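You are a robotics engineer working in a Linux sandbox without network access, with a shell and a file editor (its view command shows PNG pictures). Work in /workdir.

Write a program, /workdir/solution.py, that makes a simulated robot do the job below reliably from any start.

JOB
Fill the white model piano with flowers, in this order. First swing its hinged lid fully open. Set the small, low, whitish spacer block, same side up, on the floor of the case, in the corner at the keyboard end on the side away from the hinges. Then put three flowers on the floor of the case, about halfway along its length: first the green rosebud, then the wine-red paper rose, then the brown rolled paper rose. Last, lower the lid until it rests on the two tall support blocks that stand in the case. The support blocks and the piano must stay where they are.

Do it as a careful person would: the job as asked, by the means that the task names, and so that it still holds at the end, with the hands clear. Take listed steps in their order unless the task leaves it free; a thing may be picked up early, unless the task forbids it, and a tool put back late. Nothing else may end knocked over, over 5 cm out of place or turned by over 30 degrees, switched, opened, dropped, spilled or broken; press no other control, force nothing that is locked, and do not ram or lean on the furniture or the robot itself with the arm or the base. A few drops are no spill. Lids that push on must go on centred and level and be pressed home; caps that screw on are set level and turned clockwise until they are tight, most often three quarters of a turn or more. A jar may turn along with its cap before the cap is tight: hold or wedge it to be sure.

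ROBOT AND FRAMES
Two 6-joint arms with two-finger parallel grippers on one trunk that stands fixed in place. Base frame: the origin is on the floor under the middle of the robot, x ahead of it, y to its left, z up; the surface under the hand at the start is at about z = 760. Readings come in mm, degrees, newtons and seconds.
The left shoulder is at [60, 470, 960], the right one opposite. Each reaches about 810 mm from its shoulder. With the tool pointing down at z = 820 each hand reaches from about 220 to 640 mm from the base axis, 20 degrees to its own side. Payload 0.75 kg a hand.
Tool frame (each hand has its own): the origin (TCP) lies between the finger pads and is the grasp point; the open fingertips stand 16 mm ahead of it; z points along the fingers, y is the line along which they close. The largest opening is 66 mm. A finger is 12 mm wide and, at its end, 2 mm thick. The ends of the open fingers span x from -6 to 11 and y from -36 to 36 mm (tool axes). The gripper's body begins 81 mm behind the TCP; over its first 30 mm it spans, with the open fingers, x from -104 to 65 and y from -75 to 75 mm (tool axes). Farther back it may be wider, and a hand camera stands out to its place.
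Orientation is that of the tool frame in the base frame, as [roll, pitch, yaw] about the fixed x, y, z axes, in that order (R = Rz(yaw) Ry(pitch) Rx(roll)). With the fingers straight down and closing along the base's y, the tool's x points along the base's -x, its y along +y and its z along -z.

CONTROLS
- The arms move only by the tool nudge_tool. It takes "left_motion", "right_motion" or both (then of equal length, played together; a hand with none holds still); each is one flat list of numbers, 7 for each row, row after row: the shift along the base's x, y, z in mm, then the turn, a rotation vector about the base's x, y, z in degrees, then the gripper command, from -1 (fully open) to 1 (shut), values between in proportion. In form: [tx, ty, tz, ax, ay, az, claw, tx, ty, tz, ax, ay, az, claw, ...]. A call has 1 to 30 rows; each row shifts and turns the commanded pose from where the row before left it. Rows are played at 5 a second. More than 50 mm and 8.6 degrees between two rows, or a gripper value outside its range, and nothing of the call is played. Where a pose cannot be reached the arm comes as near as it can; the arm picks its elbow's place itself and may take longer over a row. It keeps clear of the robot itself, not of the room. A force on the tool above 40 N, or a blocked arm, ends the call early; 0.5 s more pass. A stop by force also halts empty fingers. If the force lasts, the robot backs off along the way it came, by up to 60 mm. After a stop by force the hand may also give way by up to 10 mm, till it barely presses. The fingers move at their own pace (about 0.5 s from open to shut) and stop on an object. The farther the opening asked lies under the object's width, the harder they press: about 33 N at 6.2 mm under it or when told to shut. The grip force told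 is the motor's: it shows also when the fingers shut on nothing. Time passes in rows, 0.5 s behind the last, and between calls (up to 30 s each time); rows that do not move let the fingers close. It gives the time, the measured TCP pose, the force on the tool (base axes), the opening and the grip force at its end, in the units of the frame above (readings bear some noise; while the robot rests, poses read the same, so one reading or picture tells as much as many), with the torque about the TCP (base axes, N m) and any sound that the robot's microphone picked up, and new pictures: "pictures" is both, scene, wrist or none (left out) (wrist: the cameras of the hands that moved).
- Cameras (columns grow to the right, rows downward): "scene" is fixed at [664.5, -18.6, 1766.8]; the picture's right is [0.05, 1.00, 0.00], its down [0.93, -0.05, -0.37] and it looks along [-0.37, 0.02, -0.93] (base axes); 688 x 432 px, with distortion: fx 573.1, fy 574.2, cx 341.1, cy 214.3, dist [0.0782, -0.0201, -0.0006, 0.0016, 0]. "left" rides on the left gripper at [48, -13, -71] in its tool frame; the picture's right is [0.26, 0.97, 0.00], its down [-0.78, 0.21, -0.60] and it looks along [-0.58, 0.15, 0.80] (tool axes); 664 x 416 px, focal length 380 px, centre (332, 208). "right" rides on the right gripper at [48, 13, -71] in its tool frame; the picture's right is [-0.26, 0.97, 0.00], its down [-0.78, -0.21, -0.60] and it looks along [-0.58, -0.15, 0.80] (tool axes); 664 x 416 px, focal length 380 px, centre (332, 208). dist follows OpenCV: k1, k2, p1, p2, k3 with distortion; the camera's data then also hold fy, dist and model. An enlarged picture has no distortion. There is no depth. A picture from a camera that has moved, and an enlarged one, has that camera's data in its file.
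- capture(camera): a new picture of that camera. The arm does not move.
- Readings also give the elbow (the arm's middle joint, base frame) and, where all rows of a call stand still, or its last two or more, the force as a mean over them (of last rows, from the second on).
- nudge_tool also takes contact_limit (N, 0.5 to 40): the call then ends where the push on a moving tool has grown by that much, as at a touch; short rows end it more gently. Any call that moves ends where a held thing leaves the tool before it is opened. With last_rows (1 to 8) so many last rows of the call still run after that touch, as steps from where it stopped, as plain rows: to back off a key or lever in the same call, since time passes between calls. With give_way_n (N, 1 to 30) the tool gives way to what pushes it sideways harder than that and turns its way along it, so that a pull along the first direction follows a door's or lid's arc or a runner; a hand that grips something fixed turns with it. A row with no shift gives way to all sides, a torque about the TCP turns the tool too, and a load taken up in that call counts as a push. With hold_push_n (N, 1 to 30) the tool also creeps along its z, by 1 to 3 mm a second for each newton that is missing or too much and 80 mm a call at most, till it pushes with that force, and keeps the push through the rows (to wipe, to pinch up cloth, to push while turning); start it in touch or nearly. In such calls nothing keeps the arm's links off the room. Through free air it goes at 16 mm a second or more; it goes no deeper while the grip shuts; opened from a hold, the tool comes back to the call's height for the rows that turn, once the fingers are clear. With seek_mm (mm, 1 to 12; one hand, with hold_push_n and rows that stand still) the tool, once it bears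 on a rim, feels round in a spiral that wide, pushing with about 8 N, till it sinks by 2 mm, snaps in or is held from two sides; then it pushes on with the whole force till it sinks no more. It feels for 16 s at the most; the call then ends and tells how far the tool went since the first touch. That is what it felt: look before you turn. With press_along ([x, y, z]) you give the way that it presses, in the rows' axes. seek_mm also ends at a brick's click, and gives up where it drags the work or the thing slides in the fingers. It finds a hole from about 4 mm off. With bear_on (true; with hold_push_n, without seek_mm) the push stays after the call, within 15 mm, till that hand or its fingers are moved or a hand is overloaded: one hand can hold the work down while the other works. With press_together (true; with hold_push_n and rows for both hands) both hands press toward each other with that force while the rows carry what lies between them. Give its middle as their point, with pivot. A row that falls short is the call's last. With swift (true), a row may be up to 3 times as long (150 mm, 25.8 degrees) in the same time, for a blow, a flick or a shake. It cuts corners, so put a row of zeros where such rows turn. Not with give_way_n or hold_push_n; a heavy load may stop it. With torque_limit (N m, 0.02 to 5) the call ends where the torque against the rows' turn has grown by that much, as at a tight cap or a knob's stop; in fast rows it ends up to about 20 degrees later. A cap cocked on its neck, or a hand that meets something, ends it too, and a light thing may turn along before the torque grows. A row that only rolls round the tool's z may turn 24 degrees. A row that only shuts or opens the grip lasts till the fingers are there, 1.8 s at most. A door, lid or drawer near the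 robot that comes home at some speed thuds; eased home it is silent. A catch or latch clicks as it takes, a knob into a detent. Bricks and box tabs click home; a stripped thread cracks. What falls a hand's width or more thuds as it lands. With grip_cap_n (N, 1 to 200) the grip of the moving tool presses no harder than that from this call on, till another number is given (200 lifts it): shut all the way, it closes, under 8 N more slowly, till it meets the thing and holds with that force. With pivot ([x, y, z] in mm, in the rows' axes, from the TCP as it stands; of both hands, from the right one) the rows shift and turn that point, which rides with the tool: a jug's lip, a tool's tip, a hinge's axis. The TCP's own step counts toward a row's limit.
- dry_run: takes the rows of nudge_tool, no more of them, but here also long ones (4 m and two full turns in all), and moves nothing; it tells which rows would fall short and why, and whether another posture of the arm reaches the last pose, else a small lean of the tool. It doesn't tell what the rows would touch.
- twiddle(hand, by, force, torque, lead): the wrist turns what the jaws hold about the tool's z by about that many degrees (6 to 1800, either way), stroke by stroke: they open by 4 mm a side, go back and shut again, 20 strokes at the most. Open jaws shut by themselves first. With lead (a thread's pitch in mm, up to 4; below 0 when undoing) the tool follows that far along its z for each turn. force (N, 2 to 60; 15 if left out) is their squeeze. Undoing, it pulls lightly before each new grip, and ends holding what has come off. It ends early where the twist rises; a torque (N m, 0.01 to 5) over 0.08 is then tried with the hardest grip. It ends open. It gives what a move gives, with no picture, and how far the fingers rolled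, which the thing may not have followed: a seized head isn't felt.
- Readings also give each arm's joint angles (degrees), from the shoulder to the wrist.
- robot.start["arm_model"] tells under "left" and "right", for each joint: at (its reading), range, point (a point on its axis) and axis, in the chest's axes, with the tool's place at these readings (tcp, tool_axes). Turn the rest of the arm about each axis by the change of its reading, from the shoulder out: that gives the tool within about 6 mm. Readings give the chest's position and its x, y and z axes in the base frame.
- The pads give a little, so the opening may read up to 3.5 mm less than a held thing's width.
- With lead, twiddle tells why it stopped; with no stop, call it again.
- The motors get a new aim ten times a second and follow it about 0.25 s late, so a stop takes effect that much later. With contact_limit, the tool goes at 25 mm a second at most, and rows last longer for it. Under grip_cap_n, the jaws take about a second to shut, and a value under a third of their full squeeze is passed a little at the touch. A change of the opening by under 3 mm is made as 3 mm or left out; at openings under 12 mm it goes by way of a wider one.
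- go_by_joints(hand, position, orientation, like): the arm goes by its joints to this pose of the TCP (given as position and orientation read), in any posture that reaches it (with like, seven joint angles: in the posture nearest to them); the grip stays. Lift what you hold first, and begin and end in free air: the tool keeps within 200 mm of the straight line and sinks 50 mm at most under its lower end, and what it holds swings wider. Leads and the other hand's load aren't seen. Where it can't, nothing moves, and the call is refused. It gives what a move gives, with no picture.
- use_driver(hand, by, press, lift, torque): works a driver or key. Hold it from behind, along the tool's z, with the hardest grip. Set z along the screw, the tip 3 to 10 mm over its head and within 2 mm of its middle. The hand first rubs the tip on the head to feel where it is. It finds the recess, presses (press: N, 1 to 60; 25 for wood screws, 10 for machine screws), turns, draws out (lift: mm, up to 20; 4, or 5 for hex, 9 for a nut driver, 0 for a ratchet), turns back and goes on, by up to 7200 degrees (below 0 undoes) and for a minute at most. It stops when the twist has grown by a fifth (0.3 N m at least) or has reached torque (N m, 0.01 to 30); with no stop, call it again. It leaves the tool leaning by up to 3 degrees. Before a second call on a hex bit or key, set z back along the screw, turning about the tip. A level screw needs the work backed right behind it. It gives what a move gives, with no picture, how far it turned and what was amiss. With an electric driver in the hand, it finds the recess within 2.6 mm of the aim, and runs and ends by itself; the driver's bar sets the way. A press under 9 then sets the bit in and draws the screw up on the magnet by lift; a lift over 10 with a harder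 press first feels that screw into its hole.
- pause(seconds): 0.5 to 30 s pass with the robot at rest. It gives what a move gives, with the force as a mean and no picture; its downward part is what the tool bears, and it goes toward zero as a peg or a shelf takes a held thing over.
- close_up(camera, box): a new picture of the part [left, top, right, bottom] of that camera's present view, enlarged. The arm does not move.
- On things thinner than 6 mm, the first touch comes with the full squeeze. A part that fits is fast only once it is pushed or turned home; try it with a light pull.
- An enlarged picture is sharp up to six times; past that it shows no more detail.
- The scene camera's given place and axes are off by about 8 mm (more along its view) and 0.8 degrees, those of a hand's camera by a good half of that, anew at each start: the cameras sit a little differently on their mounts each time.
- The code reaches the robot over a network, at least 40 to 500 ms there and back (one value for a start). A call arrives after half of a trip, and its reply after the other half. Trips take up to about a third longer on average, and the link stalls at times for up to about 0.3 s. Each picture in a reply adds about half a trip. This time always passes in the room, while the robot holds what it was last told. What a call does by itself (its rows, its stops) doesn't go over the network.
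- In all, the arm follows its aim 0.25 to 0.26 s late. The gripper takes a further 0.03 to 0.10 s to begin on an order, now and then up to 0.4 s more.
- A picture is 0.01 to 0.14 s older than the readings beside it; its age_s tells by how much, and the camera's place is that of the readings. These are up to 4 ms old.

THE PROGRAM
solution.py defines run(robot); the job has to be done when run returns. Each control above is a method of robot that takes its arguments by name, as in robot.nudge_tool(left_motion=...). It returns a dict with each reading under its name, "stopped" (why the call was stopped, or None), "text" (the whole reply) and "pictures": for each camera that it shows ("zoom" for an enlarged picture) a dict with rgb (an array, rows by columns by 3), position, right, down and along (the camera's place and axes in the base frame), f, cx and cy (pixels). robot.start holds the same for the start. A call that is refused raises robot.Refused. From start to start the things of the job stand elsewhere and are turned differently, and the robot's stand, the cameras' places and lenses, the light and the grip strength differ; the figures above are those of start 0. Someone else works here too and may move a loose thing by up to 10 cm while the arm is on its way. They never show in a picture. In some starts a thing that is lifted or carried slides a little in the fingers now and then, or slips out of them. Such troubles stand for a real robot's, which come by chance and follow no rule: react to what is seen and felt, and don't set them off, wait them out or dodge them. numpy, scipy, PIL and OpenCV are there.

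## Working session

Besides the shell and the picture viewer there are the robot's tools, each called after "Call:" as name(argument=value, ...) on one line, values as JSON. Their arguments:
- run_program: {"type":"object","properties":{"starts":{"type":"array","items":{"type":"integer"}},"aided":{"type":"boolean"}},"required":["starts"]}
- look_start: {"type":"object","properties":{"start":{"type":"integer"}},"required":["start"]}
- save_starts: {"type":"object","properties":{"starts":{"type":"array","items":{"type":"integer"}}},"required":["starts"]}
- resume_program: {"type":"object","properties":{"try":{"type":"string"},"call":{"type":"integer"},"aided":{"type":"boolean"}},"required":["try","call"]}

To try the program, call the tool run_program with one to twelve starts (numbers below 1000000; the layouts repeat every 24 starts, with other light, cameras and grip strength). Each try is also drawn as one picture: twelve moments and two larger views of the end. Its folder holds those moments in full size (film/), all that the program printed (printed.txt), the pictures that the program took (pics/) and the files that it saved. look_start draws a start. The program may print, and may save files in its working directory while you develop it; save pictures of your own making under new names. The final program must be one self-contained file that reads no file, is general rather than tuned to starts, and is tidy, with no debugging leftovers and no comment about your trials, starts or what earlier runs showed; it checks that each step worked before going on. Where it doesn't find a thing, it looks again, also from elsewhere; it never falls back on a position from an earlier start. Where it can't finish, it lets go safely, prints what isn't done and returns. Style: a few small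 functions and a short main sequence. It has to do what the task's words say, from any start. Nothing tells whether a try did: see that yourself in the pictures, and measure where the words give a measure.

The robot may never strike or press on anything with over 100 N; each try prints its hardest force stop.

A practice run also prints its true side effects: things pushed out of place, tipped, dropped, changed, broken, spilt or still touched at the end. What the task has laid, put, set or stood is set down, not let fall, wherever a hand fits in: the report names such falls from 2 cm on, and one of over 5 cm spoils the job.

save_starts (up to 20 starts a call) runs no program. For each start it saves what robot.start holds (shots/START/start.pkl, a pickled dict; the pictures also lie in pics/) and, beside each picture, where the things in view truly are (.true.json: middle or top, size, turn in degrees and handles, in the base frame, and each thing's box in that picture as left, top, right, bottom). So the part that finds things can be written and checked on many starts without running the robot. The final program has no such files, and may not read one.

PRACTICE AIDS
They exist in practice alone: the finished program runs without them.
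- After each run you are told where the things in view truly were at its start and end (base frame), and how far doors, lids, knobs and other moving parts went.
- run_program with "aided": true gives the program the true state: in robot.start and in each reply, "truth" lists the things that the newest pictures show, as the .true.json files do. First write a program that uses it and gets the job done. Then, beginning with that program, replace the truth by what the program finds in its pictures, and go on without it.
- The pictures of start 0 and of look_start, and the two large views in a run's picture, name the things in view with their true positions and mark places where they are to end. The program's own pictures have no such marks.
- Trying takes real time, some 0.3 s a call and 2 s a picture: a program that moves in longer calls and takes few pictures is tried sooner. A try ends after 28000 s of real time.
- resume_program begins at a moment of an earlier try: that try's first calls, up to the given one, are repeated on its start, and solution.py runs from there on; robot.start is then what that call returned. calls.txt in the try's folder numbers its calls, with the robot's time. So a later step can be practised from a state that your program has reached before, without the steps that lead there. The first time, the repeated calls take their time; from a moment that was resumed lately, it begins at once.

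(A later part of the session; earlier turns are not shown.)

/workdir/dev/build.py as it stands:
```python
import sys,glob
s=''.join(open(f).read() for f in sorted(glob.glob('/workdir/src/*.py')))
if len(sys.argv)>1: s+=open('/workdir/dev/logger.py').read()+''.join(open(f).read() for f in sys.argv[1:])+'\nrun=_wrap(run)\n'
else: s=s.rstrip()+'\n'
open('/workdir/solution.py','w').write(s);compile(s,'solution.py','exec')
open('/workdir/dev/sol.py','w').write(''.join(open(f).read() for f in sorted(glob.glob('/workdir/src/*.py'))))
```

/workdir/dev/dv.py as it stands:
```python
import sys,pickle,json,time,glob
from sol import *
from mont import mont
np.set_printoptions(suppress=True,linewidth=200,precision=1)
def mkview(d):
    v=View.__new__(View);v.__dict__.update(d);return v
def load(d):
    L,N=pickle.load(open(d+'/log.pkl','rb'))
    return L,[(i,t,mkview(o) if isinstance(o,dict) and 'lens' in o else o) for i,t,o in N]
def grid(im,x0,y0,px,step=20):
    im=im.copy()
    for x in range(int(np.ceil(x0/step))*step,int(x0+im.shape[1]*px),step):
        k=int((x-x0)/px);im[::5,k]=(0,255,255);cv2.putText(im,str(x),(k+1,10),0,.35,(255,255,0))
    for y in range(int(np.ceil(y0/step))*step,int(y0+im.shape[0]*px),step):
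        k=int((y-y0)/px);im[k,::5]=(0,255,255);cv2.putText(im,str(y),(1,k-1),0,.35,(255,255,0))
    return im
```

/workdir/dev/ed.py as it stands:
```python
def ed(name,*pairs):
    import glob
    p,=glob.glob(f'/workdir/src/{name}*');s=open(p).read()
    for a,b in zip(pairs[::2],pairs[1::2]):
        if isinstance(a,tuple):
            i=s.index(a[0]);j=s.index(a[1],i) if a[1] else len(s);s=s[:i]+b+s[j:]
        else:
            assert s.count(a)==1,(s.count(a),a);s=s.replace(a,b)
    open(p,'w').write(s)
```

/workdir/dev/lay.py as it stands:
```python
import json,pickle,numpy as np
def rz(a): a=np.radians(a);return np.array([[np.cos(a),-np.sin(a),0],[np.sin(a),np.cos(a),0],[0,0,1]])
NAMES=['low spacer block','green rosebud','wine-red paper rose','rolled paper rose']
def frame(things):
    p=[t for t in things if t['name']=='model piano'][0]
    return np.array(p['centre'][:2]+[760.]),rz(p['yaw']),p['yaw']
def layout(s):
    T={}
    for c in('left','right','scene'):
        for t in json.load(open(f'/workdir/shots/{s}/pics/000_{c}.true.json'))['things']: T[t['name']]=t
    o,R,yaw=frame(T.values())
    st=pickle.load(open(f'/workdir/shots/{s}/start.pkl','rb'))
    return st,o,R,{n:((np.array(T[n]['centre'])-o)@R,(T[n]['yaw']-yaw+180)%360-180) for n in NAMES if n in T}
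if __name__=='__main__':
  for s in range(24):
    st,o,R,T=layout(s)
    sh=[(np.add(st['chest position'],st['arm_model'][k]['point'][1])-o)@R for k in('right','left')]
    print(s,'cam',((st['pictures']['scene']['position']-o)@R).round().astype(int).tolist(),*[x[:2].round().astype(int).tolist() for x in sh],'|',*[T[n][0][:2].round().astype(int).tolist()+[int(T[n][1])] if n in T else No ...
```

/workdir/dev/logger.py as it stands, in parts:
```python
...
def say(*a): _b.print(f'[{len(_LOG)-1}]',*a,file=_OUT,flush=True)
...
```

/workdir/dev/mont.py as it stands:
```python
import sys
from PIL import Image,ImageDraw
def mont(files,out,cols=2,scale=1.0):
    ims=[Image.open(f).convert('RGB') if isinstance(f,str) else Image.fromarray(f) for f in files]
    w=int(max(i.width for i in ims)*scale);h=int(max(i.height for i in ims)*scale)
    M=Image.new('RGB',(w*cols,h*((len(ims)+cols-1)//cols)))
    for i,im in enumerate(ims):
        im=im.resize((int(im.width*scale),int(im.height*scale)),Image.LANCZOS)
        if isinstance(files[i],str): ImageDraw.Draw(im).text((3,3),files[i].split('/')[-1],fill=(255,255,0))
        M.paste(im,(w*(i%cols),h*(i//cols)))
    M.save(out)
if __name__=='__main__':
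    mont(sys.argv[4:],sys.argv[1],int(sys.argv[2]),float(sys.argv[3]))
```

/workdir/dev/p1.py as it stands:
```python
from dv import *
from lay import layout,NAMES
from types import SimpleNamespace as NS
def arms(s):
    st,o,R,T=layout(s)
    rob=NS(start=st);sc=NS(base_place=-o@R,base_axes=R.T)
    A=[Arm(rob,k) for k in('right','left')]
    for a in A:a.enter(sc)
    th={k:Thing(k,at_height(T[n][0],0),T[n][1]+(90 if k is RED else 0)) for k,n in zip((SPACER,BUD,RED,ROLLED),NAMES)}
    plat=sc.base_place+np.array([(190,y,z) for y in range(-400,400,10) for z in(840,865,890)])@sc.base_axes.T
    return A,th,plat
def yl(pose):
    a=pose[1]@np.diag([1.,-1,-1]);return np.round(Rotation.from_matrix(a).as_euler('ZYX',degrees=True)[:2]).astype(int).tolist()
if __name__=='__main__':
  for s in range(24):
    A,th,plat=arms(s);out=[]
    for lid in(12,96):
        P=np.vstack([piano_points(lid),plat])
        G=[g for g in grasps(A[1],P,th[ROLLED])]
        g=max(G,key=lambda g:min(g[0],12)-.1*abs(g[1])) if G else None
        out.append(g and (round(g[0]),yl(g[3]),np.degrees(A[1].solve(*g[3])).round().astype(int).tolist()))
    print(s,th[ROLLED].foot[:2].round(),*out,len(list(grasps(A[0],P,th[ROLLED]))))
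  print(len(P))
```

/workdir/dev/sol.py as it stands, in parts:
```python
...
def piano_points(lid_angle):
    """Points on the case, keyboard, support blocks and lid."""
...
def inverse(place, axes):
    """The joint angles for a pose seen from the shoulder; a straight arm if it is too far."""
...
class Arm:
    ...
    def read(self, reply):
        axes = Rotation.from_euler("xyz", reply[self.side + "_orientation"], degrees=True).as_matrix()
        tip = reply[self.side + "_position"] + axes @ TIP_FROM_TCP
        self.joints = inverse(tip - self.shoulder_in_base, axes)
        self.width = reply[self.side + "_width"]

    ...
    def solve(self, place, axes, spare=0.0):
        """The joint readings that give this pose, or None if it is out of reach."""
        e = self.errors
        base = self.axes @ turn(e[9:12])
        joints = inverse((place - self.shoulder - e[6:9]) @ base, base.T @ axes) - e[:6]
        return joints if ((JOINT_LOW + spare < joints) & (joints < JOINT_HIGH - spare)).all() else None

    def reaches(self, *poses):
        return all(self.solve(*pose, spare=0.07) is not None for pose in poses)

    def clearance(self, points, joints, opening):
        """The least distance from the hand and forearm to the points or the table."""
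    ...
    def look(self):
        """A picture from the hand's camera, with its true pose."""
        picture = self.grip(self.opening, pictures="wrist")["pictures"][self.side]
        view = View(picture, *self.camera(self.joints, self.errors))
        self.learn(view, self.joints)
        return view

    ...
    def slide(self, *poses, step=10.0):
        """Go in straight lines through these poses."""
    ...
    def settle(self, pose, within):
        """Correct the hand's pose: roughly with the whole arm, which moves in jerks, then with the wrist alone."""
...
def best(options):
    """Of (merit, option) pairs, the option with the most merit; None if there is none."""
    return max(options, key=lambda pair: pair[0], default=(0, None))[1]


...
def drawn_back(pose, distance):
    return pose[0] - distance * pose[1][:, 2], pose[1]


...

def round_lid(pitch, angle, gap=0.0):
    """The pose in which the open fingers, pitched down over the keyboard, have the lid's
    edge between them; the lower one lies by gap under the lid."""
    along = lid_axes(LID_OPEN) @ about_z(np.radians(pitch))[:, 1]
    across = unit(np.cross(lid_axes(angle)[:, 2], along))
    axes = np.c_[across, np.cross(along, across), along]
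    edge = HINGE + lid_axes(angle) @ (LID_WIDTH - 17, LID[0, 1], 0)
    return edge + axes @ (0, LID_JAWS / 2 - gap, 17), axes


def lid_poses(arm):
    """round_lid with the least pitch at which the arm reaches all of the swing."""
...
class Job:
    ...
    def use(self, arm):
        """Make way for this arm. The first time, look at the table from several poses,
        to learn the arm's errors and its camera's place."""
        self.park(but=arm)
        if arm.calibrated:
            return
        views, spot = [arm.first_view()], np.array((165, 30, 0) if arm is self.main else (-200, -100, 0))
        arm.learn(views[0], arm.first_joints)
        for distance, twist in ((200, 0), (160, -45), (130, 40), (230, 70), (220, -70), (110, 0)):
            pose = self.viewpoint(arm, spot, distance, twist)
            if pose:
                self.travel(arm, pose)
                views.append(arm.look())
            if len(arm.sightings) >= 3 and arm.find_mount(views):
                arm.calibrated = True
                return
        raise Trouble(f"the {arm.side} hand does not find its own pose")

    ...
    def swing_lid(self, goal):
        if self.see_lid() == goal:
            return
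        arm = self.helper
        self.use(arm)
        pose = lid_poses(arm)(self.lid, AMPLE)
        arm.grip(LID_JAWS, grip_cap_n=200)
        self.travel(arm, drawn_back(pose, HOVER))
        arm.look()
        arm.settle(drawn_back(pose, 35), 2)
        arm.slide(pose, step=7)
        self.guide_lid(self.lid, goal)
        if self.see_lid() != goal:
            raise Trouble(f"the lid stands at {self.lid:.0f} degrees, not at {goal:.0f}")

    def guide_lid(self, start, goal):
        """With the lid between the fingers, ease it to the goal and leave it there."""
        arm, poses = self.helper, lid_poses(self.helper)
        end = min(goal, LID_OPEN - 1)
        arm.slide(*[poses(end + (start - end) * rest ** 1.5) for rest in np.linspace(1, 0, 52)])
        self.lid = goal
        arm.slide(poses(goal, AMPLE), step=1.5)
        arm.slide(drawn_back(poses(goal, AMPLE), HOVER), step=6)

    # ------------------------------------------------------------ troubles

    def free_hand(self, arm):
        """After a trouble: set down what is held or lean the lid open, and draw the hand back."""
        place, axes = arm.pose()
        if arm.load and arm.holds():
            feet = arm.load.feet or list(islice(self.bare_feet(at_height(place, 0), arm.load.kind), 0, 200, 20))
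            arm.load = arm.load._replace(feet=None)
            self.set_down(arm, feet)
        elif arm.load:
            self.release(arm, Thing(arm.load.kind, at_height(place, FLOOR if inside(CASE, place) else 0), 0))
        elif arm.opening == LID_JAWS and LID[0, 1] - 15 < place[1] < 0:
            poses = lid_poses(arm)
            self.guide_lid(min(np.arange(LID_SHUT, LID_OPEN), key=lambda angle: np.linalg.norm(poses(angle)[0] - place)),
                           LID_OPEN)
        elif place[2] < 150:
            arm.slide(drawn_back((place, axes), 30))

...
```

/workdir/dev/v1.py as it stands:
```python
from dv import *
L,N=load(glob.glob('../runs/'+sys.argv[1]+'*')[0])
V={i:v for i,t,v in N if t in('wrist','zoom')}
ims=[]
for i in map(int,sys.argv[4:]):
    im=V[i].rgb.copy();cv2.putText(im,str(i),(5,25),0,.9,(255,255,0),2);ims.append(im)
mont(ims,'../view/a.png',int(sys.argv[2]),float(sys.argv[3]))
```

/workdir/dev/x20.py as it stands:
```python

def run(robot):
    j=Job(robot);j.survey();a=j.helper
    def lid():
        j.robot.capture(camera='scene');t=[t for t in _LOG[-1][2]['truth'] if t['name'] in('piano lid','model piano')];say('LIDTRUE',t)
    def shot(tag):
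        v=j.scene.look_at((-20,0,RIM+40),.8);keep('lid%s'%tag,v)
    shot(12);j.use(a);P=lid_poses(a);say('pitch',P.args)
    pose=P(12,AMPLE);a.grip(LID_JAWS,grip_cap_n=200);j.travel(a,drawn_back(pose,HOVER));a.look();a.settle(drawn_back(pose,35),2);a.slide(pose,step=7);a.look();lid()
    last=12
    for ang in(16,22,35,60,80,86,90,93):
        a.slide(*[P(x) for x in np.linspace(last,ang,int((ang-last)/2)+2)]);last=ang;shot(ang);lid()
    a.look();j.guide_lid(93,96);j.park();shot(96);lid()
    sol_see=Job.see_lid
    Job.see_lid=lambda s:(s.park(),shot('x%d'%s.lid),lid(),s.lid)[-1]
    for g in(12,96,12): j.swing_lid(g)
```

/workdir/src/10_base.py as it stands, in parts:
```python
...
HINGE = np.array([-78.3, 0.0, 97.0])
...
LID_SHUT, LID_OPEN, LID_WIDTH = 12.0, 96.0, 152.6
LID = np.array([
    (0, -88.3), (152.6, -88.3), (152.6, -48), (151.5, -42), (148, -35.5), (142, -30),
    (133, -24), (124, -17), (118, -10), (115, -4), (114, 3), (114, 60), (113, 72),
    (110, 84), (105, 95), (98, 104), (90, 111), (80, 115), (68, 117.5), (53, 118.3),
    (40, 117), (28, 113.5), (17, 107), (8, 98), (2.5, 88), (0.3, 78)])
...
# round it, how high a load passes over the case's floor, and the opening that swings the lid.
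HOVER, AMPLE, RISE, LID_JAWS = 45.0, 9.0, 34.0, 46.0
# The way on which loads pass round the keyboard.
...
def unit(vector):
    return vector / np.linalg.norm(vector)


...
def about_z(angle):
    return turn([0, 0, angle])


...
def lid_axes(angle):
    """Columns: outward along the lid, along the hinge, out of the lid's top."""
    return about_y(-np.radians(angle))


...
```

Call:
run_program(starts=[28,53,25,66], aided=true)

```text
start 28: the program ran to its end; ended at 210 s after 115 calls; force stops 0; side effects: none; picture: runs/045_start28/film.png
truly, at the start (base frame, mm): piano lid middle [499.0, -68.0, 873.0], turned to 11.9 degrees (shut 12.0, open 96.0); low spacer block middle [452.0, -214.0, 768.0], turned -113.0 degrees; green rosebud middle [337.0, -132.0, 773.0], turned 62.0 degrees; piano case top [513.0, -57.0, 835.0], turned -135.0 degrees; wine-red paper rose middle [417.0, -167.0, 774.0], turned 135.0 degrees; rolled paper rose middle [591.0, 191.0, 768.0], turned -53.0 degrees; tall support block middle [445.0, -38.0, 853.0], turned -135.0 degrees; tall support block middle [530.0, -124.0, 853.0], turned -135.0 degrees; model piano middle [488.0, -78.0, 808.0], turned -135.0 degrees; sanding block middle [530.0, -361.0, 775.0], turned -45.0 degrees
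truly, at the end (base frame, mm): piano lid middle [508.0, -78.0, 873.0], turned to 11.9 degrees (shut 12.0, open 96.0); low spacer block middle [452.0, -214.0, 768.0], turned -113.0 degrees; green rosebud middle [337.0, -132.0, 773.0], turned 62.0 degrees; piano case top [521.0, -66.0, 835.0], turned -132.0 degrees; wine-red paper rose middle [417.0, -167.0, 774.0], turned 135.0 degrees; rolled paper rose middle [591.0, 191.0, 768.0], turned -53.0 degrees; piece of cream muslin middle [449.0, -721.0, 860.0], its own corners [[473.0, -599.0, 861.0], [329.0, -734.0, 861.0], [422.0, -838.0, 861.0], [566.0, -703.0, 861.0]], 100% lying open; sanding block middle [530.0, -361.0, 775.0], turned -45.0 degrees; sponge middle [647.0, -484.0, 776.0]; tall support block middle [542.0, -132.0, 853.0], turned -132.0 degrees
truly, parts that move: piano lid turns from 12 (shut) to 96 (open) degrees: 11.9 at the start, 11.9 to 96 on the way, 11.9 at the end

start 53: the program ran to its end; ended at 217 s after 107 calls; force stops 0; side effects: none; picture: runs/045_start53/film.png
truly, at the start (base frame, mm): piano lid middle [534.0, -33.0, 873.0], turned to 11.9 degrees (shut 12.0, open 96.0); low spacer block middle [485.0, -165.0, 768.0], turned 101.0 degrees; piano case front corner top [450.0, -32.0, 835.0], turned -135.0 degrees; green rosebud middle [368.0, -47.0, 773.0], turned 15.0 degrees; piano case top [549.0, -22.0, 835.0], turned -135.0 degrees; wine-red paper rose middle [441.0, -124.0, 774.0], turned 103.0 degrees; rolled paper rose middle [578.0, 168.0, 768.0], turned 41.0 degrees; tall support block middle [566.0, -88.0, 853.0], turned -135.0 degrees; model piano middle [523.0, -42.0, 808.0], turned -135.0 degrees
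truly, at the end (base frame, mm): piano lid middle [541.0, -40.0, 873.0], turned to 11.9 degrees (shut 12.0, open 96.0); low spacer block middle [485.0, -165.0, 768.0], turned 101.0 degrees; green rosebud middle [368.0, -47.0, 773.0], turned 15.0 degrees; piano case top [555.0, -28.0, 835.0], turned -133.0 degrees; wine-red paper rose middle [441.0, -124.0, 774.0], turned 103.0 degrees; rolled paper rose middle [578.0, 168.0, 768.0], turned 41.0 degrees; piece of cream muslin middle [484.0, -686.0, 860.0], its own corners [[508.0, -564.0, 861.0], [364.0, -699.0, 861.0], [457.0, -802.0, 861.0], [601.0, -668.0, 861.0]], 100% lying open; sanding block middle [566.0, -325.0, 775.0], turned -45.0 degrees
truly, parts that move: piano lid turns from 12 (shut) to 96 (open) degrees: 11.9 at the start, 11.9 to 96 on the way, 11.9 at the end

start 25: the program ran to its end; ended at 194 s after 103 calls; force stops 0; side effects: none; picture: runs/045_start25/film.png
truly, at the start (base frame, mm): piano lid middle [534.0, -104.0, 873.0], turned to 11.9 degrees (shut 12.0, open 96.0); low spacer block middle [432.0, -233.0, 768.0], turned 16.0 degrees; green rosebud middle [351.0, -114.0, 773.0], turned -149.0 degrees; piano case top [549.0, -92.0, 835.0], turned -135.0 degrees; wine-red paper rose middle [394.0, -192.0, 774.0], turned -26.0 degrees; rolled paper rose middle [556.0, 18.0, 768.0], turned -3.0 degrees; tall support block middle [480.0, -73.0, 853.0], turned -135.0 degrees; tall support block middle [566.0, -159.0, 853.0], turned -135.0 degrees; model piano middle [523.0, -113.0, 808.0], turned -135.0 degrees
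truly, at the end (base frame, mm): piano lid middle [541.0, -113.0, 873.0], turned to 11.9 degrees (shut 12.0, open 96.0); low spacer block middle [432.0, -233.0, 768.0], turned 16.0 degrees; green rosebud middle [351.0, -114.0, 773.0], turned -149.0 degrees; piano case top [555.0, -100.0, 835.0], turned -132.0 degrees; wine-red paper rose middle [394.0, -192.0, 774.0], turned -26.0 degrees; rolled paper rose middle [556.0, 18.0, 768.0], turned -3.0 degrees; sanding block middle [566.0, -396.0, 775.0], turned -45.0 degrees; piece of cream muslin middle [484.0, -757.0, 860.0], its own corners [[508.0, -635.0, 861.0], [364.0, -769.0, 861.0], [457.0, -873.0, 861.0], [601.0, -738.0, 861.0]], 100% lying open
truly, parts that move: piano lid turns from 12 (shut) to 96 (open) degrees: 11.9 at the start, 11.9 to 96 on the way, 11.9 at the end

start 66: the program ran to its end; ended at 191 s after 112 calls; force stops 0; side effects: none; picture: runs/045_start66/film.png
truly, at the start (base frame, mm): piano lid middle [499.0, -68.0, 873.0], turned to 11.9 degrees (shut 12.0, open 96.0); low spacer block middle [444.0, -185.0, 768.0], turned 27.0 degrees; piano case front corner top [415.0, -68.0, 835.0], turned -135.0 degrees; green rosebud middle [311.0, -24.0, 773.0], turned -125.0 degrees; piano case top [513.0, -57.0, 835.0], turned -135.0 degrees; wine-red paper rose middle [359.0, -154.0, 774.0], turned 131.0 degrees; rolled paper rose middle [503.0, 159.0, 768.0], turned -149.0 degrees; tall support block middle [530.0, -124.0, 853.0], turned -135.0 degrees; model piano middle [488.0, -78.0, 808.0], turned -135.0 degrees; sanding block middle [530.0, -361.0, 775.0], turned -45.0 degrees
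truly, at the end (base frame, mm): piano lid middle [507.0, -78.0, 873.0], turned to 11.9 degrees (shut 12.0, open 96.0); low spacer block middle [444.0, -185.0, 768.0], turned 27.0 degrees; green rosebud middle [311.0, -24.0, 773.0], turned -125.0 degrees; piano case top [521.0, -66.0, 835.0], turned -131.0 degrees; wine-red paper rose middle [359.0, -154.0, 774.0], turned 131.0 degrees; rolled paper rose middle [503.0, 159.0, 768.0], turned -149.0 degrees; piece of cream muslin middle [449.0, -721.0, 860.0], its own corners [[473.0, -599.0, 861.0], [329.0, -734.0, 861.0], [422.0, -838.0, 861.0], [566.0, -703.0, 861.0]], 100% lying open; sanding block middle [530.0, -361.0, 775.0], turned -45.0 degrees; sponge middle [647.0, -484.0, 776.0]; tall support block middle [542.0, -131.0, 853.0], turned -131.0 degrees
truly, parts that move: piano lid turns from 12 (shut) to 96 (open) degrees: 11.9 at the start, 11.9 to 96 on the way, 11.9 at the end
```

```bash
cd /workdir/dev; cat > l3.py <<'E'
from dv import *
for d in sorted(glob.glob('../runs/'+sys.argv[1])):
    L,N=load(d);P=[t for t in L[0][2]['truth'] if t['name']=='model piano'][0];print(d);last=None
    for i,l in enumerate(L):
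        T={t['name']:t for t in l[2].get('truth') or []}
        if 'piano lid' in T:
            t=T['piano lid'];c=T.get('piano case')
            s=(t.get('angle',t.get('turned_to')),t.get('yaw'),c and ((np.array(c.get('top',c.get('centre')))-[*P['centre'][:2],760])@about_z(np.radians(P['yaw'])))[:2].round().tolist())
            if i==0 and last is None and d.endswith('25'): print(t)
            if s!=last: print(i,s,end=' | ')
            last=s
    print()
E
python3 l3.py '045*' | cut -c1-900; grep -v LIDTRUE ../runs/045_start28/out.txt | cut -c1-190 | sed 's/  */ /g' | sed -n 8,50p
```

```text
../runs/045_start25
{'name': 'piano lid', 'centre': [534.0, -104.0, 873.0], 'handles': [[431.0, -116.0, 889.0]], 'moves': 'turns', 'axis': [-0.71, 0.71, 0.0], 'pivot': [605.0, -83.0, 857.0], 'now': 11.9, 'shut_open': [12.0, 96.0]}
0 (None, None, [-33.0, 4.0]) | 39 (None, None, None) | 46 (None, None, [-33.0, 10.0]) | 70 (None, None, [-32.0, 11.0]) | 83 (None, None, [-32.0, 13.0]) | 84 (None, None, [-33.0, 13.0]) | 97 (None, None, [-32.0, 13.0]) | 
../runs/045_start28
0 (None, None, [-33.0, 3.0]) | 43 (None, None, [-33.0, 4.0]) | 48 (None, None, None) | 53 (None, None, [-32.0, 11.0]) | 55 (None, None, [-33.0, 11.0]) | 80 (None, None, [-32.0, 12.0]) | 94 (None, None, [-32.0, 15.0]) | 95 (None, None, [-33.0, 16.0]) | 96 (None, None, [-32.0, 15.0]) | 
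../runs/045_start53
0 (None, None, [-33.0, 4.0]) | 36 (None, None, [-33.0, 6.0]) | 39 (None, None, [-32.0, 6.0]) | 41 (None, None, None) | 49 (None, None, [-34.0, 11.0]) | 72 (None, None, [-33.0, 12.0]) | 73 (None, None, [-33.0, 13.0]) | 
../runs/045_start66
0 (None, None, [-33.0, 3.0]) | 44 (None, None, [-33.0, 5.0]) | 46 (None, None, None) | 51 (None, None, [-33.0, 10.0]) | 78 (None, None, [-32.0, 11.0]) | 91 (None, None, [-31.0, 14.0]) | 92 (None, None, [-33.0, 15.0]) | 93 (None, None, [-31.0, 14.0]) | 106 (None, None, [-32.0, 15.0]) | 
[31] pitch (44,)
[33] move left 12 to [ 49.2 -98.8 154.2] err [ 0.7 -2.4 -5.6] q [-61. 27. 92. 25. 18. 45.] F [1.8, -4.0, -1.7] w 46.1
[34] look left True cam surprise [-0.2 -1.7 0.4] tip [ 50.4 -103.2 149.3] moved [ 0.6 -2. 0.4] res [ 0.1 0. -0.1]
[35] move left 2 to [ 50. -91.6 147.3] err [-1.3 -2.1 -2.1] q [-60. 29. 89. 22. 19. 48.] F [-4.9, 8.6, -4.1] w 46.1
[36] move left 1 to [ 50. -91.7 147.4] err [0.2 0.9 1.3] q [-60. 29. 90. 24. 17. 47.] F [2.5, -8.6, 0.0] w 46.1
[37] move left 6 to [ 52.5 -66.4 123.1] err [-0.2 0.6 0.7] q [-60. 35. 82. 22. 19. 48.] F [-3.3, 5.1, -2.8] w 46.1
[38] look left False cam surprise [0. 0. 0.] tip [ 52.4 -65.8 124.1] moved [0. 0. 0.] res [0. 0. 0.]
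[40] move left 4 to [ 46.2 -60.6 138. ] err [-0.1 -0.8 -3. ] q [-59. 35. 80. 19. 21. 47.] F [-1.1, 0.8, -3.5] w 46.1
[43] move left 5 to [ 38.6 -61.2 150.4] err [-0.1 0.2 -3. ] q [-58. 34. 80. 17. 22. 41.] F [4.9, -8.8, -1.7] w 46.1
[46] move left 8 to [ 18.7 -63.4 174.6] err [ 0.8 -0.3 -1.4] q [-56. 30. 80. 10. 25. 33.] F [0.5, -1.6, -2.5] w 46.1
[49] move left 14 to [-30.3 -68.7 208.2] err [-1. 0.4 1. ] q [-50. 26. 81. 0. 28. 22.] F [5.1, -6.4, 0.4] w 46.1
[52] move left 12 to [-76.3 -72.8 219.8] err [ 2.8 0.3 -0.5] q [-45. 24. 81. -9. 30. 19.] F [-2.0, 0.2, -1.0] w 46.1
[55] move left 5 to [-90.5 -74.1 220.2] err [0.4 0.6 1.8] q [-43. 24. 81. -11. 31. 17.] F [-0.1, -0.3, -3.1] w 46.1
[58] move left 4 to [-100. -74.9 219.7] err [-0.3 0.6 1.5] q [-41. 24. 81. -13. 31. 16.] F [5.1, -2.6, 0.2] w 46.1
[61] move left 3 to [-107.1 -75.5 218.9] err [ 1.1 -0.5 0.8] q [-41. 24. 81. -15. 31. 16.] F [-7.9, 5.9, -5.1] w 46.1
[64] look left False cam surprise [0. 0. 0.] tip [-106.4 -75.8 220. ] moved [0. 0. 0.] res [0. 0. 0.]
[66] move left 52 to [-111.8 -75.9 218.1] err [ 0.1 -1.2 -2.8] q [-40. 24. 82. -15. 31. 16.] F [3.7, -3.3, -1.0] w 46.1
[67] move left 5 to [-105.2 -76.1 218.6] err [-0.7 0.1 2.4] q [-41. 24. 82. -14. 30. 13.] F [2.1, -3.7, -0.9] w 46.1
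[68] move left 8 to [-108.4 -108.4 249.7] err [ 0.5 -0.6 3.9] q [-40. 16. 87. -15. 33. 14.] F [-4.3, 2.9, -4.1] w 46.1
[69] move left 13 to [-273.4 -457.2 337.6] err [-0.5 -1.9 5.7] q [ -5. -10. 90. -0. 100. -5.] F [-8.4, -1.3, -6.5] w 46.1
[75] move left 13 to [-108.4 -108.4 249.7] err [-4.2 -0.6 -2.8] q [-39. 17. 87. -15. 33. 15.] F [-0.3, 1.4, -2.8] w 46.1
[76] look left False cam surprise [0. 0. 0.] tip [-112.5 -109. 247.2] moved [0. 0. 0.] res [0. 0. 0.]
[77] move left 2 to [-107.7 -101.2 242.8] err [-0.5 0.6 -2. ] q [-40. 18. 85. -14. 33. 14.] F [-3.0, 0.6, -4.3] w 46.1
[78] move left 5 to [-105.2 -76.1 218.6] err [-0.2 -0.1 -0.3] q [-41. 24. 81. -15. 31. 15.] F [-5.7, 5.0, -3.9] w 46.1
[80] move left 52 to [ 50.6 -60.3 129.4] err [1.5 0.8 1. ] q [-60. 36. 80. 19. 20. 53.] F [-6.3, 9.8, -1.8] w 46.1
[81] move left 7 to [ 52.5 -66.4 123.1] err [-0.8 1.8 -1.5] q [-60. 36. 82. 23. 18. 47.] F [2.4, -4.5, -2.8] w 46.1
[82] move left 8 to [ 49.2 -98.8 154.2] err [-1.1 0.7 0.2] q [-61. 27. 91. 25. 19. 45.] F [5.1, -7.1, -1.1] w 46.1
[83] move left 21 to [-273.4 -457.2 337.6] err [2.3 0.6 5. ] q [ -6. -10. 89. 0. 100. -6.] F [2.1, -1.9, 2.6] w 46.1
[89] move left 21 to [ 49.2 -98.8 154.2] err [-0.8 -1.9 -2.6] q [-61. 27. 91. 25. 19. 46.] F [-2.6, 4.1, -2.2] w 46.1
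[90] look left True cam surprise [ 0.2 0.1 -0.5] tip [ 48.5 -100.2 151.6] moved [ 0.1 0.3 -0.3] res [-0. -0. 0.1]
[91] move left 1 to [ 50. -91.6 147.3] err [1. 2. 1.2] q [-61. 29. 88. 23. 19. 47.] F [1.7, -3.2, -0.1] w 46.1
[92] move left 1 to [ 50. -91.1 146.9] err [-1.3 -0. -0. ] q [-61. 29. 88. 24. 20. 47.] F [-1.6, 4.4, -1.0] w 46.1
[93] move left 5 to [ 52.5 -66.4 123.1] err [-0.8 -0.9 0.9] q [-60. 35. 83. 23. 19. 47.] F [-3.9, 7.4, -3.4] w 46.1
[95] move left 52 to [-111.8 -75.9 218.1] err [ 2.3 -0.5 -2.9] q [-40. 24. 81. -14. 31. 15.] F [0.4, -2.2, -2.0] w 46.1
[96] move left 4 to [-105.2 -76.1 218.6] err [-0.4 0.4 -1.8] q [-41. 24. 82. -15. 30. 14.] F [2.4, -5.1, -1.4] w 46.1
[97] move left 8 to [-108.4 -108.4 249.7] err [ 1. 2.3 -0.2] q [-40. 17. 87. -15. 33. 14.] F [11.0, -9.6, 2.1] w 46.1
[98] move left 13 to [-273.8 -457. 338. ] err [-0.8 0.9 4.5] q [ -5. -10. 89. 0. 100. -5.] F [4.5, -1.3, 3.2] w 46.1
[104] move left 13 to [-108.4 -108.4 249.7] err [-0.2 -2.1 -1.1] q [-40. 16. 88. -15. 32. 14.] F [1.6, -0.8, 0.3] w 46.1
[105] look left False cam surprise [0. 0. 0.] tip [-108.7 -110.5 248.7] moved [0. 0. 0.] res [0. 0. 0.]
[106] move left 2 to [-107.7 -101.2 242.8] err [-0.1 -1.2 -2. ] q [-40. 18. 86. -14. 32. 14.] F [-4.9, 4.0, -3.6] w 46.1
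[107] move left 1 to [-107.7 -100.9 242.4] err [0.1 0.3 0.8] q [-40. 18. 86. -14. 32. 14.] F [-2.1, 2.6, -2.9] w 46.1
[108] move left 5 to [-105.2 -76.1 218.6] err [ 0.8 0.4 -0.7] q [-41. 24. 82. -15. 30. 14.] F [-8.3, 6.9, -4.6] w 46.1
[109] TEXT ['heard: thud']
```

View /workdir/runs/045_start28/film.png

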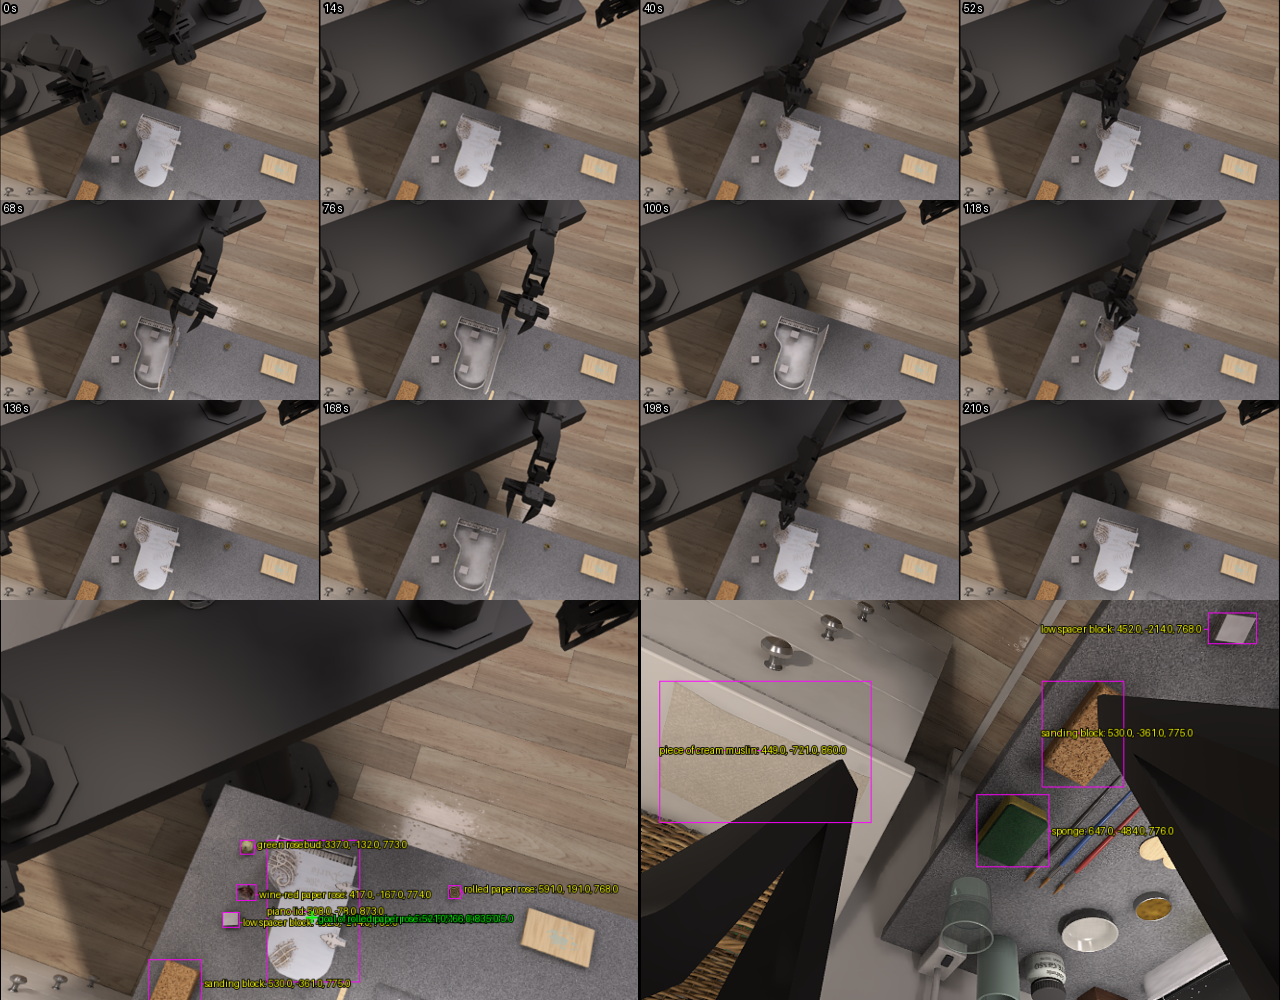

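```bash
cd /workdir/dev && cat > l3.py <<'E'
from dv import *
for d in sorted(glob.glob('../runs/'+sys.argv[1])):
    L,N=load(d);P=[t for t in L[0][2]['truth'] if t['name']=='model piano'][0];print(d[8:],end=': ');last=None
    tags={i:t for i,t,v in N if t.startswith('lid')}
    for i,l in enumerate(L):
        T={t['name']:t for t in l[2].get('truth') or []}
        if 'piano lid' in T:
            t=T['piano lid'];R=about_z(np.radians(P['yaw']))
            p=(np.array(t['pivot'])-[*P['centre'][:2],760])@R;ax=np.array(t['axis'])@R
            if last is None: p0=p
            s=f"{t['now']:.0f} {(p-p0)[:2].round().astype(int).tolist()} {np.degrees(np.arcsin(ax[0])):.0f}"
            if s!=last: print(f'[{i}{tags.get(i,"")}]',s,end=' | ')
            last=s
    print()
E
python3 l3.py '045*' | cut -c1-700; python3 v1.py 045_start28 3 0.65 34 38 41 47 50 64
```

```text
045_start25: [0] 12 [0, 0] -0 | [30] 13 [0, 0] -0 | [33] 21 [0, 0] -0 | [34lid22] 20 [0, 0] -0 | [36] 34 [1, 1] 0 | [39] 60 [1, 2] 2 | [42] 80 [0, 6] 1 | [45] 87 [0, 6] 1 | [48] 96 [0, 6] 1 | [69] 35 [0, 6] 1 | [70] 12 [0, 6] 2 | [83] 71 [-1, 8] 2 | [84] 96 [-1, 8] 2 | [97] 34 [0, 8] 2 | [98] 12 [0, 8] 3 | 
045_start28: [0] 12 [0, 0] -0 | [40] 14 [-1, 1] -0 | [43] 20 [-1, 1] 0 | [46] 34 [-1, 1] 1 | [49] 61 [-1, 4] 2 | [52] 80 [-1, 6] 2 | [55] 87 [-1, 7] 2 | [58] 96 [-1, 7] 2 | [79] 35 [-1, 7] 2 | [80] 12 [-1, 8] 2 | [94] 71 [-1, 10] 3 | [95] 96 [-1, 10] 3 | [109] 12 [-1, 10] 3 | 
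045_start53: [0] 12 [0, 0] -0 | [33] 14 [0, 0] 0 | [36] 20 [-1, 1] 2 | [39] 35 [-1, 1] 2 | [42] 61 [-1, 4] 2 | [45] 80 [-2, 6] 1 | [48] 85 [-2, 6] 1 | [51] 96 [-2, 6] 1 | [72] 34 [-1, 7] 1 | [73] 12 [-1, 7] 2 | 
045_start66: [0] 12 [0, 0] -0 | [38] 13 [-1, 1] -0 | [41] 22 [-1, 1] 0 | [44] 34 [-1, 1] 1 | [47] 60 [-1, 4] 2 | [50] 81 [-1, 6] 2 | [53] 86 [-1, 6] 2 | [56] 96 [-1, 6] 2 | [77] 35 [-1, 6] 2 | [78] 12 [-1, 6] 2 | [91] 71 [-1, 8] 4 | [92] 96 [-4, 9] 4 | [93] 96 [-1, 8] 4 | [106] 32 [-1, 8] 4 | [107] 12 [-1, 9] 4 | 
```

View /workdir/view/a.png

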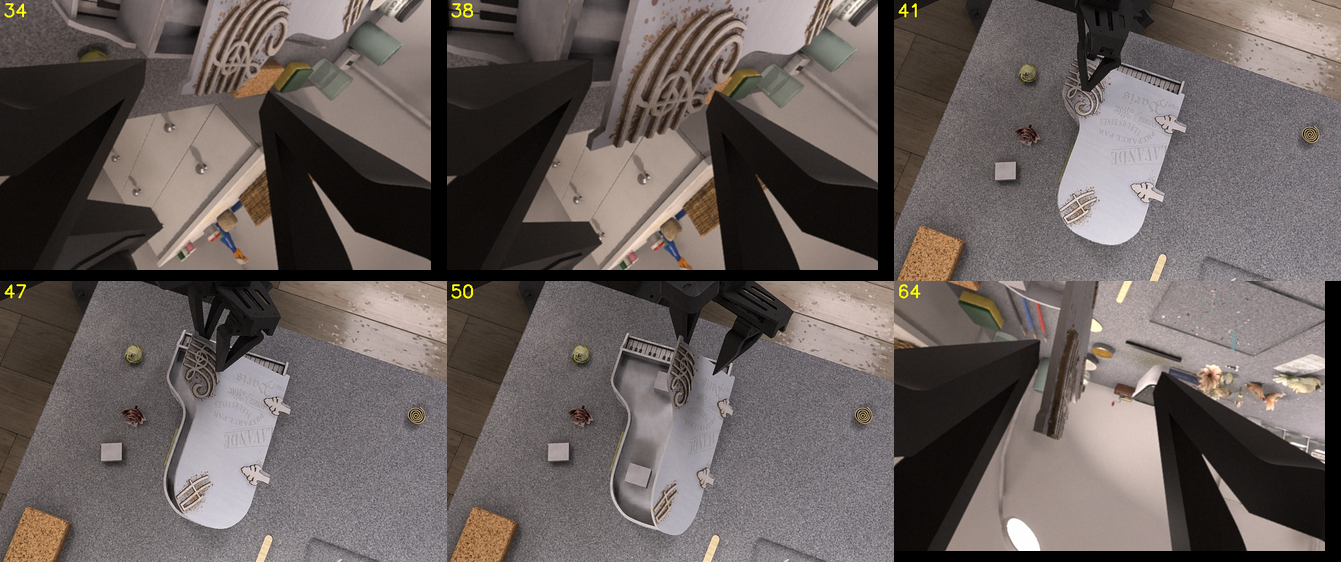

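```bash
cd /workdir/dev; python3 l3.py '037*' | cut -c1-330; cat > l2.py <<'E'
from p1 import *
def rl(slope,skew,angle,gap=0.):
    # fixed in the lid's frame
    along=unit(np.array([-np.tan(np.radians(skew)),np.cos(np.radians(slope)),-np.sin(np.radians(slope))]))
    closing=unit(np.cross([1,0,0],along));ax=lid_axes(angle)@np.c_[np.cross(closing,along),closing,along]
    return HINGE+lid_axes(angle)@(128,-88.3,0)+ax@(0,20-gap,17),ax
A,th,plat=arms(0);a=A[1]
for slope in (0,10,20,30,40):
    for skew in (20,30,40,50):
        P=[drawn_back(rl(slope,skew,x,g),b) for g,b in((0,0),(8,45)) for x in np.linspace(12,96,8)]
        Q=np.degrees([inverse((p-a.shoulder)@a.axes,a.axes.T@x) for p,x in P]).round().astype(int)
        cl=min(a.clearance(plat,np.radians(q),40) for q in Q)
        print(slope,skew,a.reaches(*P),'q3',Q[:,2].min(),'q4',Q[:,3].min(),Q[:,3].max(),'q5',Q[:,4].min(),'q6',Q[:,5].min(),Q[:,5].max(),'q1',Q[:,0].min(),round(cl))
E
python3 l2.py
```

```text
037_start28: [0] 12 [0, 0] -0 | [58] 74 [0, 0] -0 | [59] 75 [0, 0] -0 | [61] 96 [0, 0] -0 | [67] 12 [0, 0] -0 | [68] 12 [-1, 1] -0 | [73] 75 [-1, 1] -0 | [76] 96 [-1, 1] -0 | [82] 12 [-1, 1] -0 | [87] 74 [-1, 1] -0 | [90] 96 [-1, 1] -0 | [96] 12 [-1, 1] -0 | [101] 74 [-1, 1] -0 | [104] 96 [-1, 1] -0 | 
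037_start37: [0] 12 [0, 0] -0 | [45] 74 [-1, 1] -0 | [48] 96 [0, 0] -0 | [86] 96 [-1, 1] -0 | [128] 34 [0, 0] -0 | [131] 12 [-1, 1] -0 | 
037_start41: [0] 12 [0, 0] -0 | [60] 74 [0, 0] -0 | [63] 96 [0, 0] -0 | [153] 34 [0, 0] -0 | [156] 12 [0, 0] -0 | [157] 12 [-1, 1] -0 | 
037_start42: [0] 12 [0, 0] -0 | [55] 74 [0, 0] -0 | [58] 96 [0, 0] -0 | [79] 96 [-1, 1] -0 | [190] 34 [-1, 1] -0 | [193] 12 [-1, 1] -0 | 
037_start53: [0] 12 [0, 0] -0 | [51] 72 [0, 0] -0 | [52] 73 [0, 0] -0 | [54] 96 [0, 0] -0 | [55] 88 [-4, -1] 0 | [56] 96 [-2, -1] 0 | [60] 12 [-2, -1] 0 | [65] 73 [-2, -1] -0 | [68] 96 [-2, -1] -0 | [69] 91 [-2, -1] -0 | [70] 96 [-2, -1] -0 | [154] 94 [-2, -1] -0 | [155] 29 [-2, -1] -0 | [158] 13 [-2, -1] -0 | [159] 12 [-2, -1] 
037_start56: [0] 12 [0, 0] -0 | [55] 73 [0, 0] -0 | [58] 96 [0, 0] -0 | [140] 34 [0, 0] -0 | [143] 13 [-1, 1] -0 | [144] 12 [-1, 1] -0 | 
037_start59: [0] 12 [0, 0] -0 | [56] 74 [0, 0] -0 | [59] 96 [0, 0] -0 | [164] 34 [0, 0] -0 | [165] 33 [0, 0] -0 | [167] 12 [-1, 1] -0 | 
037_start61: [0] 12 [0, 0] -0 | [55] 74 [-1, 1] -0 | [58] 96 [0, 0] -0 | [146] 35 [0, 0] -0 | [149] 12 [-1, 1] -0 | 
037_start62: [0] 12 [0, 0] -0 | 
037_start66: [0] 12 [0, 0] -0 | [55] 74 [0, 0] -0 | [58] 96 [0, 0] -0 | [168] 89 [0, 0] -0 | 
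037_start67: [0] 12 [0, 0] -0 | [60] 73 [0, 0] -0 | [63] 96 [0, 0] -0 | [150] 32 [0, 0] -0 | [153] 12 [0, 0] -0 | 
037_start71: [0] 12 [0, 0] -0 | [50] 74 [-1, 1] -0 | [53] 96 [0, 0] -0 | [142] 33 [0, 0] -0 | [145] 12 [-1, 1] -0 | 
0 20 False q3 92 q4 -157 166 q5 13 q6 -162 153 q1 -75 -15
0 30 False q3 84 q4 -64 108 q5 6 q6 -70 61 q1 -78 -14
0 40 True q3 73 q4 -21 96 q5 21 q6 -50 19 q1 -79 -3
0 50 True q3 60 q4 -13 86 q5 38 q6 -37 10 q1 -80 2
10 20 False q3 91 q4 -177 177 q5 9 q6 -164 149 q1 -73 17
10 30 False q3 83 q4 -77 100 q5 8 q6 -51 81 q1 -77 20
10 40 True q3 73 q4 -41 88 q5 23 q6 -35 45 q1 -78 19
10 50 True q3 59 q4 -24 80 q5 39 q6 -24 28 q1 -79 18
20 20 False q3 89 q4 -150 104 q5 2 q6 -178 153 q1 -72 35
20 30 False q3 81 q4 -77 87 q5 14 q6 -29 88 q1 -75 32
20 40 True q3 70 q4 -50 78 q5 28 q6 -19 61 q1 -77 33
20 50 True q3 56 q4 -33 73 q5 44 q6 -11 43 q1 -78 37
30 20 False q3 84 q4 -95 81 q5 9 q6 -16 112 q1 -70 39
30 30 True q3 76 q4 -74 72 q5 22 q6 -8 91 q1 -73 31
30 40 True q3 65 q4 -54 67 q5 35 q6 -3 71 q1 -76 30
30 50 True q3 51 q4 -38 65 q5 49 q6 4 55 q1 -77 36
40 20 True q3 77 q4 -87 55 q5 23 q6 14 108 q1 -68 51
40 30 True q3 69 q4 -71 56 q5 33 q6 13 93 q1 -71 48
40 40 True q3 58 q4 -55 56 q5 44 q6 15 77 q1 -74 41
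40 50 True q3 42 q4 -41 57 q5 57 q6 19 64 q1 -76 34
```

```bash
cd /workdir/dev && python3 - <<'E'
from ed import ed
ed('40',('def round_lid',None),
'''def round_lid(angle, gap=0.0):
    """The pose in which the open fingers have the lid's edge between them, over the
    keyboard and near the free corner; the lower one lies by gap under the lid."""
    axes = lid_axes(angle) @ Rotation.from_euler("XY", (75, 220), degrees=True).as_matrix()
    edge = HINGE + lid_axes(angle) @ (LID_WIDTH - 25, LID[0, 1], 0)
    return edge + axes @ (0, LID_JAWS / 2 - gap, 19), axes


''')
ed('10','45.0, 9.0, 34.0, 46.0','45.0, 9.0, 34.0, 31.0')
ed('60','pose = lid_poses(arm)(self.lid, AMPLE)','pose = round_lid(self.lid, 7)',
'''        arm.look()
        arm.settle(drawn_back(pose, 35), 2)''','''        arm.settle(drawn_back(pose, 35), 2)''',
('        arm, poses = self.helper','    # ------------------------------------------------------------ troubles'),
'''        arm, end = self.helper, min(goal, LID_OPEN - 2)
        arm.slide(*[round_lid(end + (start - end) * rest ** 1.5) for rest in np.linspace(1, 0, 52)])
        self.lid = goal
        arm.slide(round_lid(goal, 7), step=1.5)
        arm.slide(drawn_back(round_lid(goal, 7), HOVER), step=6)

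''',
('            poses = lid_poses(arm)\n','        elif place[2] < 150'),
'''            self.guide_lid(best((-np.linalg.norm(round_lid(angle)[0] - place), angle)
                                for angle in np.arange(LID_SHUT, LID_OPEN)), LID_OPEN)
''')
s=open('x20.py').read().replace("P=lid_poses(a);say('pitch',P.args)","P=round_lid").replace('P(12,AMPLE)','P(12,7)').replace('80,86,90,93','80,86,88,93');open('x20.py','w').write(s)
E
cd .. && python3 dev/build.py dev/x20.py && cd dev && python3 - <<'E'
from p1 import *
print((lid_axes(12).T@round_lid(12)[1]).round(2).tolist())
for s in(0,1,2):
    A,th,plat=arms(s);a=A[1]
    P=[drawn_back(round_lid(x,g),b) for g,b in((0,0),(7,0),(7,45)) for x in np.linspace(12,96,8)]
    print(a.reaches(*P),min(a.clearance(plat,a.solve(*p),31) for p in P).round(),[a.clearance(piano_points(96),a.solve(*drawn_back(round_lid(12,7),b)),31).round(1) for b in(0,15,30,45)],a.clearance(piano_points(12),a.solve(*round_lid(12,7)),31),round_lid(12,7)[0],drawn_back(round_lid(12,7),35)[0],np.degrees(a.solve(*P[0])))
E
```

```text
[[-0.77, 0.0, -0.64], [-0.62, 0.26, 0.74], [0.17, 0.97, -0.2]]
True 24.0 [np.float64(9.0), np.float64(15.1), np.float64(21.3), np.float64(27.4)] 6.999999999999984 [ 33.6 -72.  125.3] [ 54.2 -97.9 136.8] [-73.1  48.7  71.5  83.8  60.6 -24.4]
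True 37.0 [np.float64(9.0), np.float64(15.1), np.float64(21.3), np.float64(27.4)] 7.000000000000027 [ 33.6 -72.  125.3] [ 54.2 -97.9 136.8] [-70.7  58.4  51.8  79.   60.  -12.7]
True 37.0 [np.float64(9.0), np.float64(15.1), np.float64(21.3), np.float64(27.4)] 7.000000000000057 [ 33.6 -72.  125.3] [ 54.2 -97.9 136.8] [-68.   44.7  79.4  88.8  56.1 -28.7]
```

```bash
cd /workdir/dev && python3 - <<'E'
from ed import ed
ed('60','''        arm.slide(*[round_lid(end + (start - end) * rest ** 1.5) for rest in np.linspace(1, 0, 52)])
''','''        self.lid_in_hand = True
        arm.slide(*[round_lid(end + (start - end) * rest ** 1.5) for rest in np.linspace(1, 0, 52)])
''',
'''HOVER), step=6)

    # ------------------------------------------------------------ troubles''','''HOVER), step=6)
        self.lid_in_hand = False

    # ------------------------------------------------------------ troubles''',
'elif arm.opening == LID_JAWS and LID[0, 1] - 15 < place[1] < 0:','elif self.lid_in_hand and arm is self.helper:',
'self.lid, self.things, self.views, self.troubled = LID_SHUT, {}, [], False','''self.lid, self.things, self.views = LID_SHUT, {}, []
        self.lid_in_hand = self.troubled = False''')
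E
cd .. && python3 dev/build.py dev/x20.py
```

```text
(no output)
```

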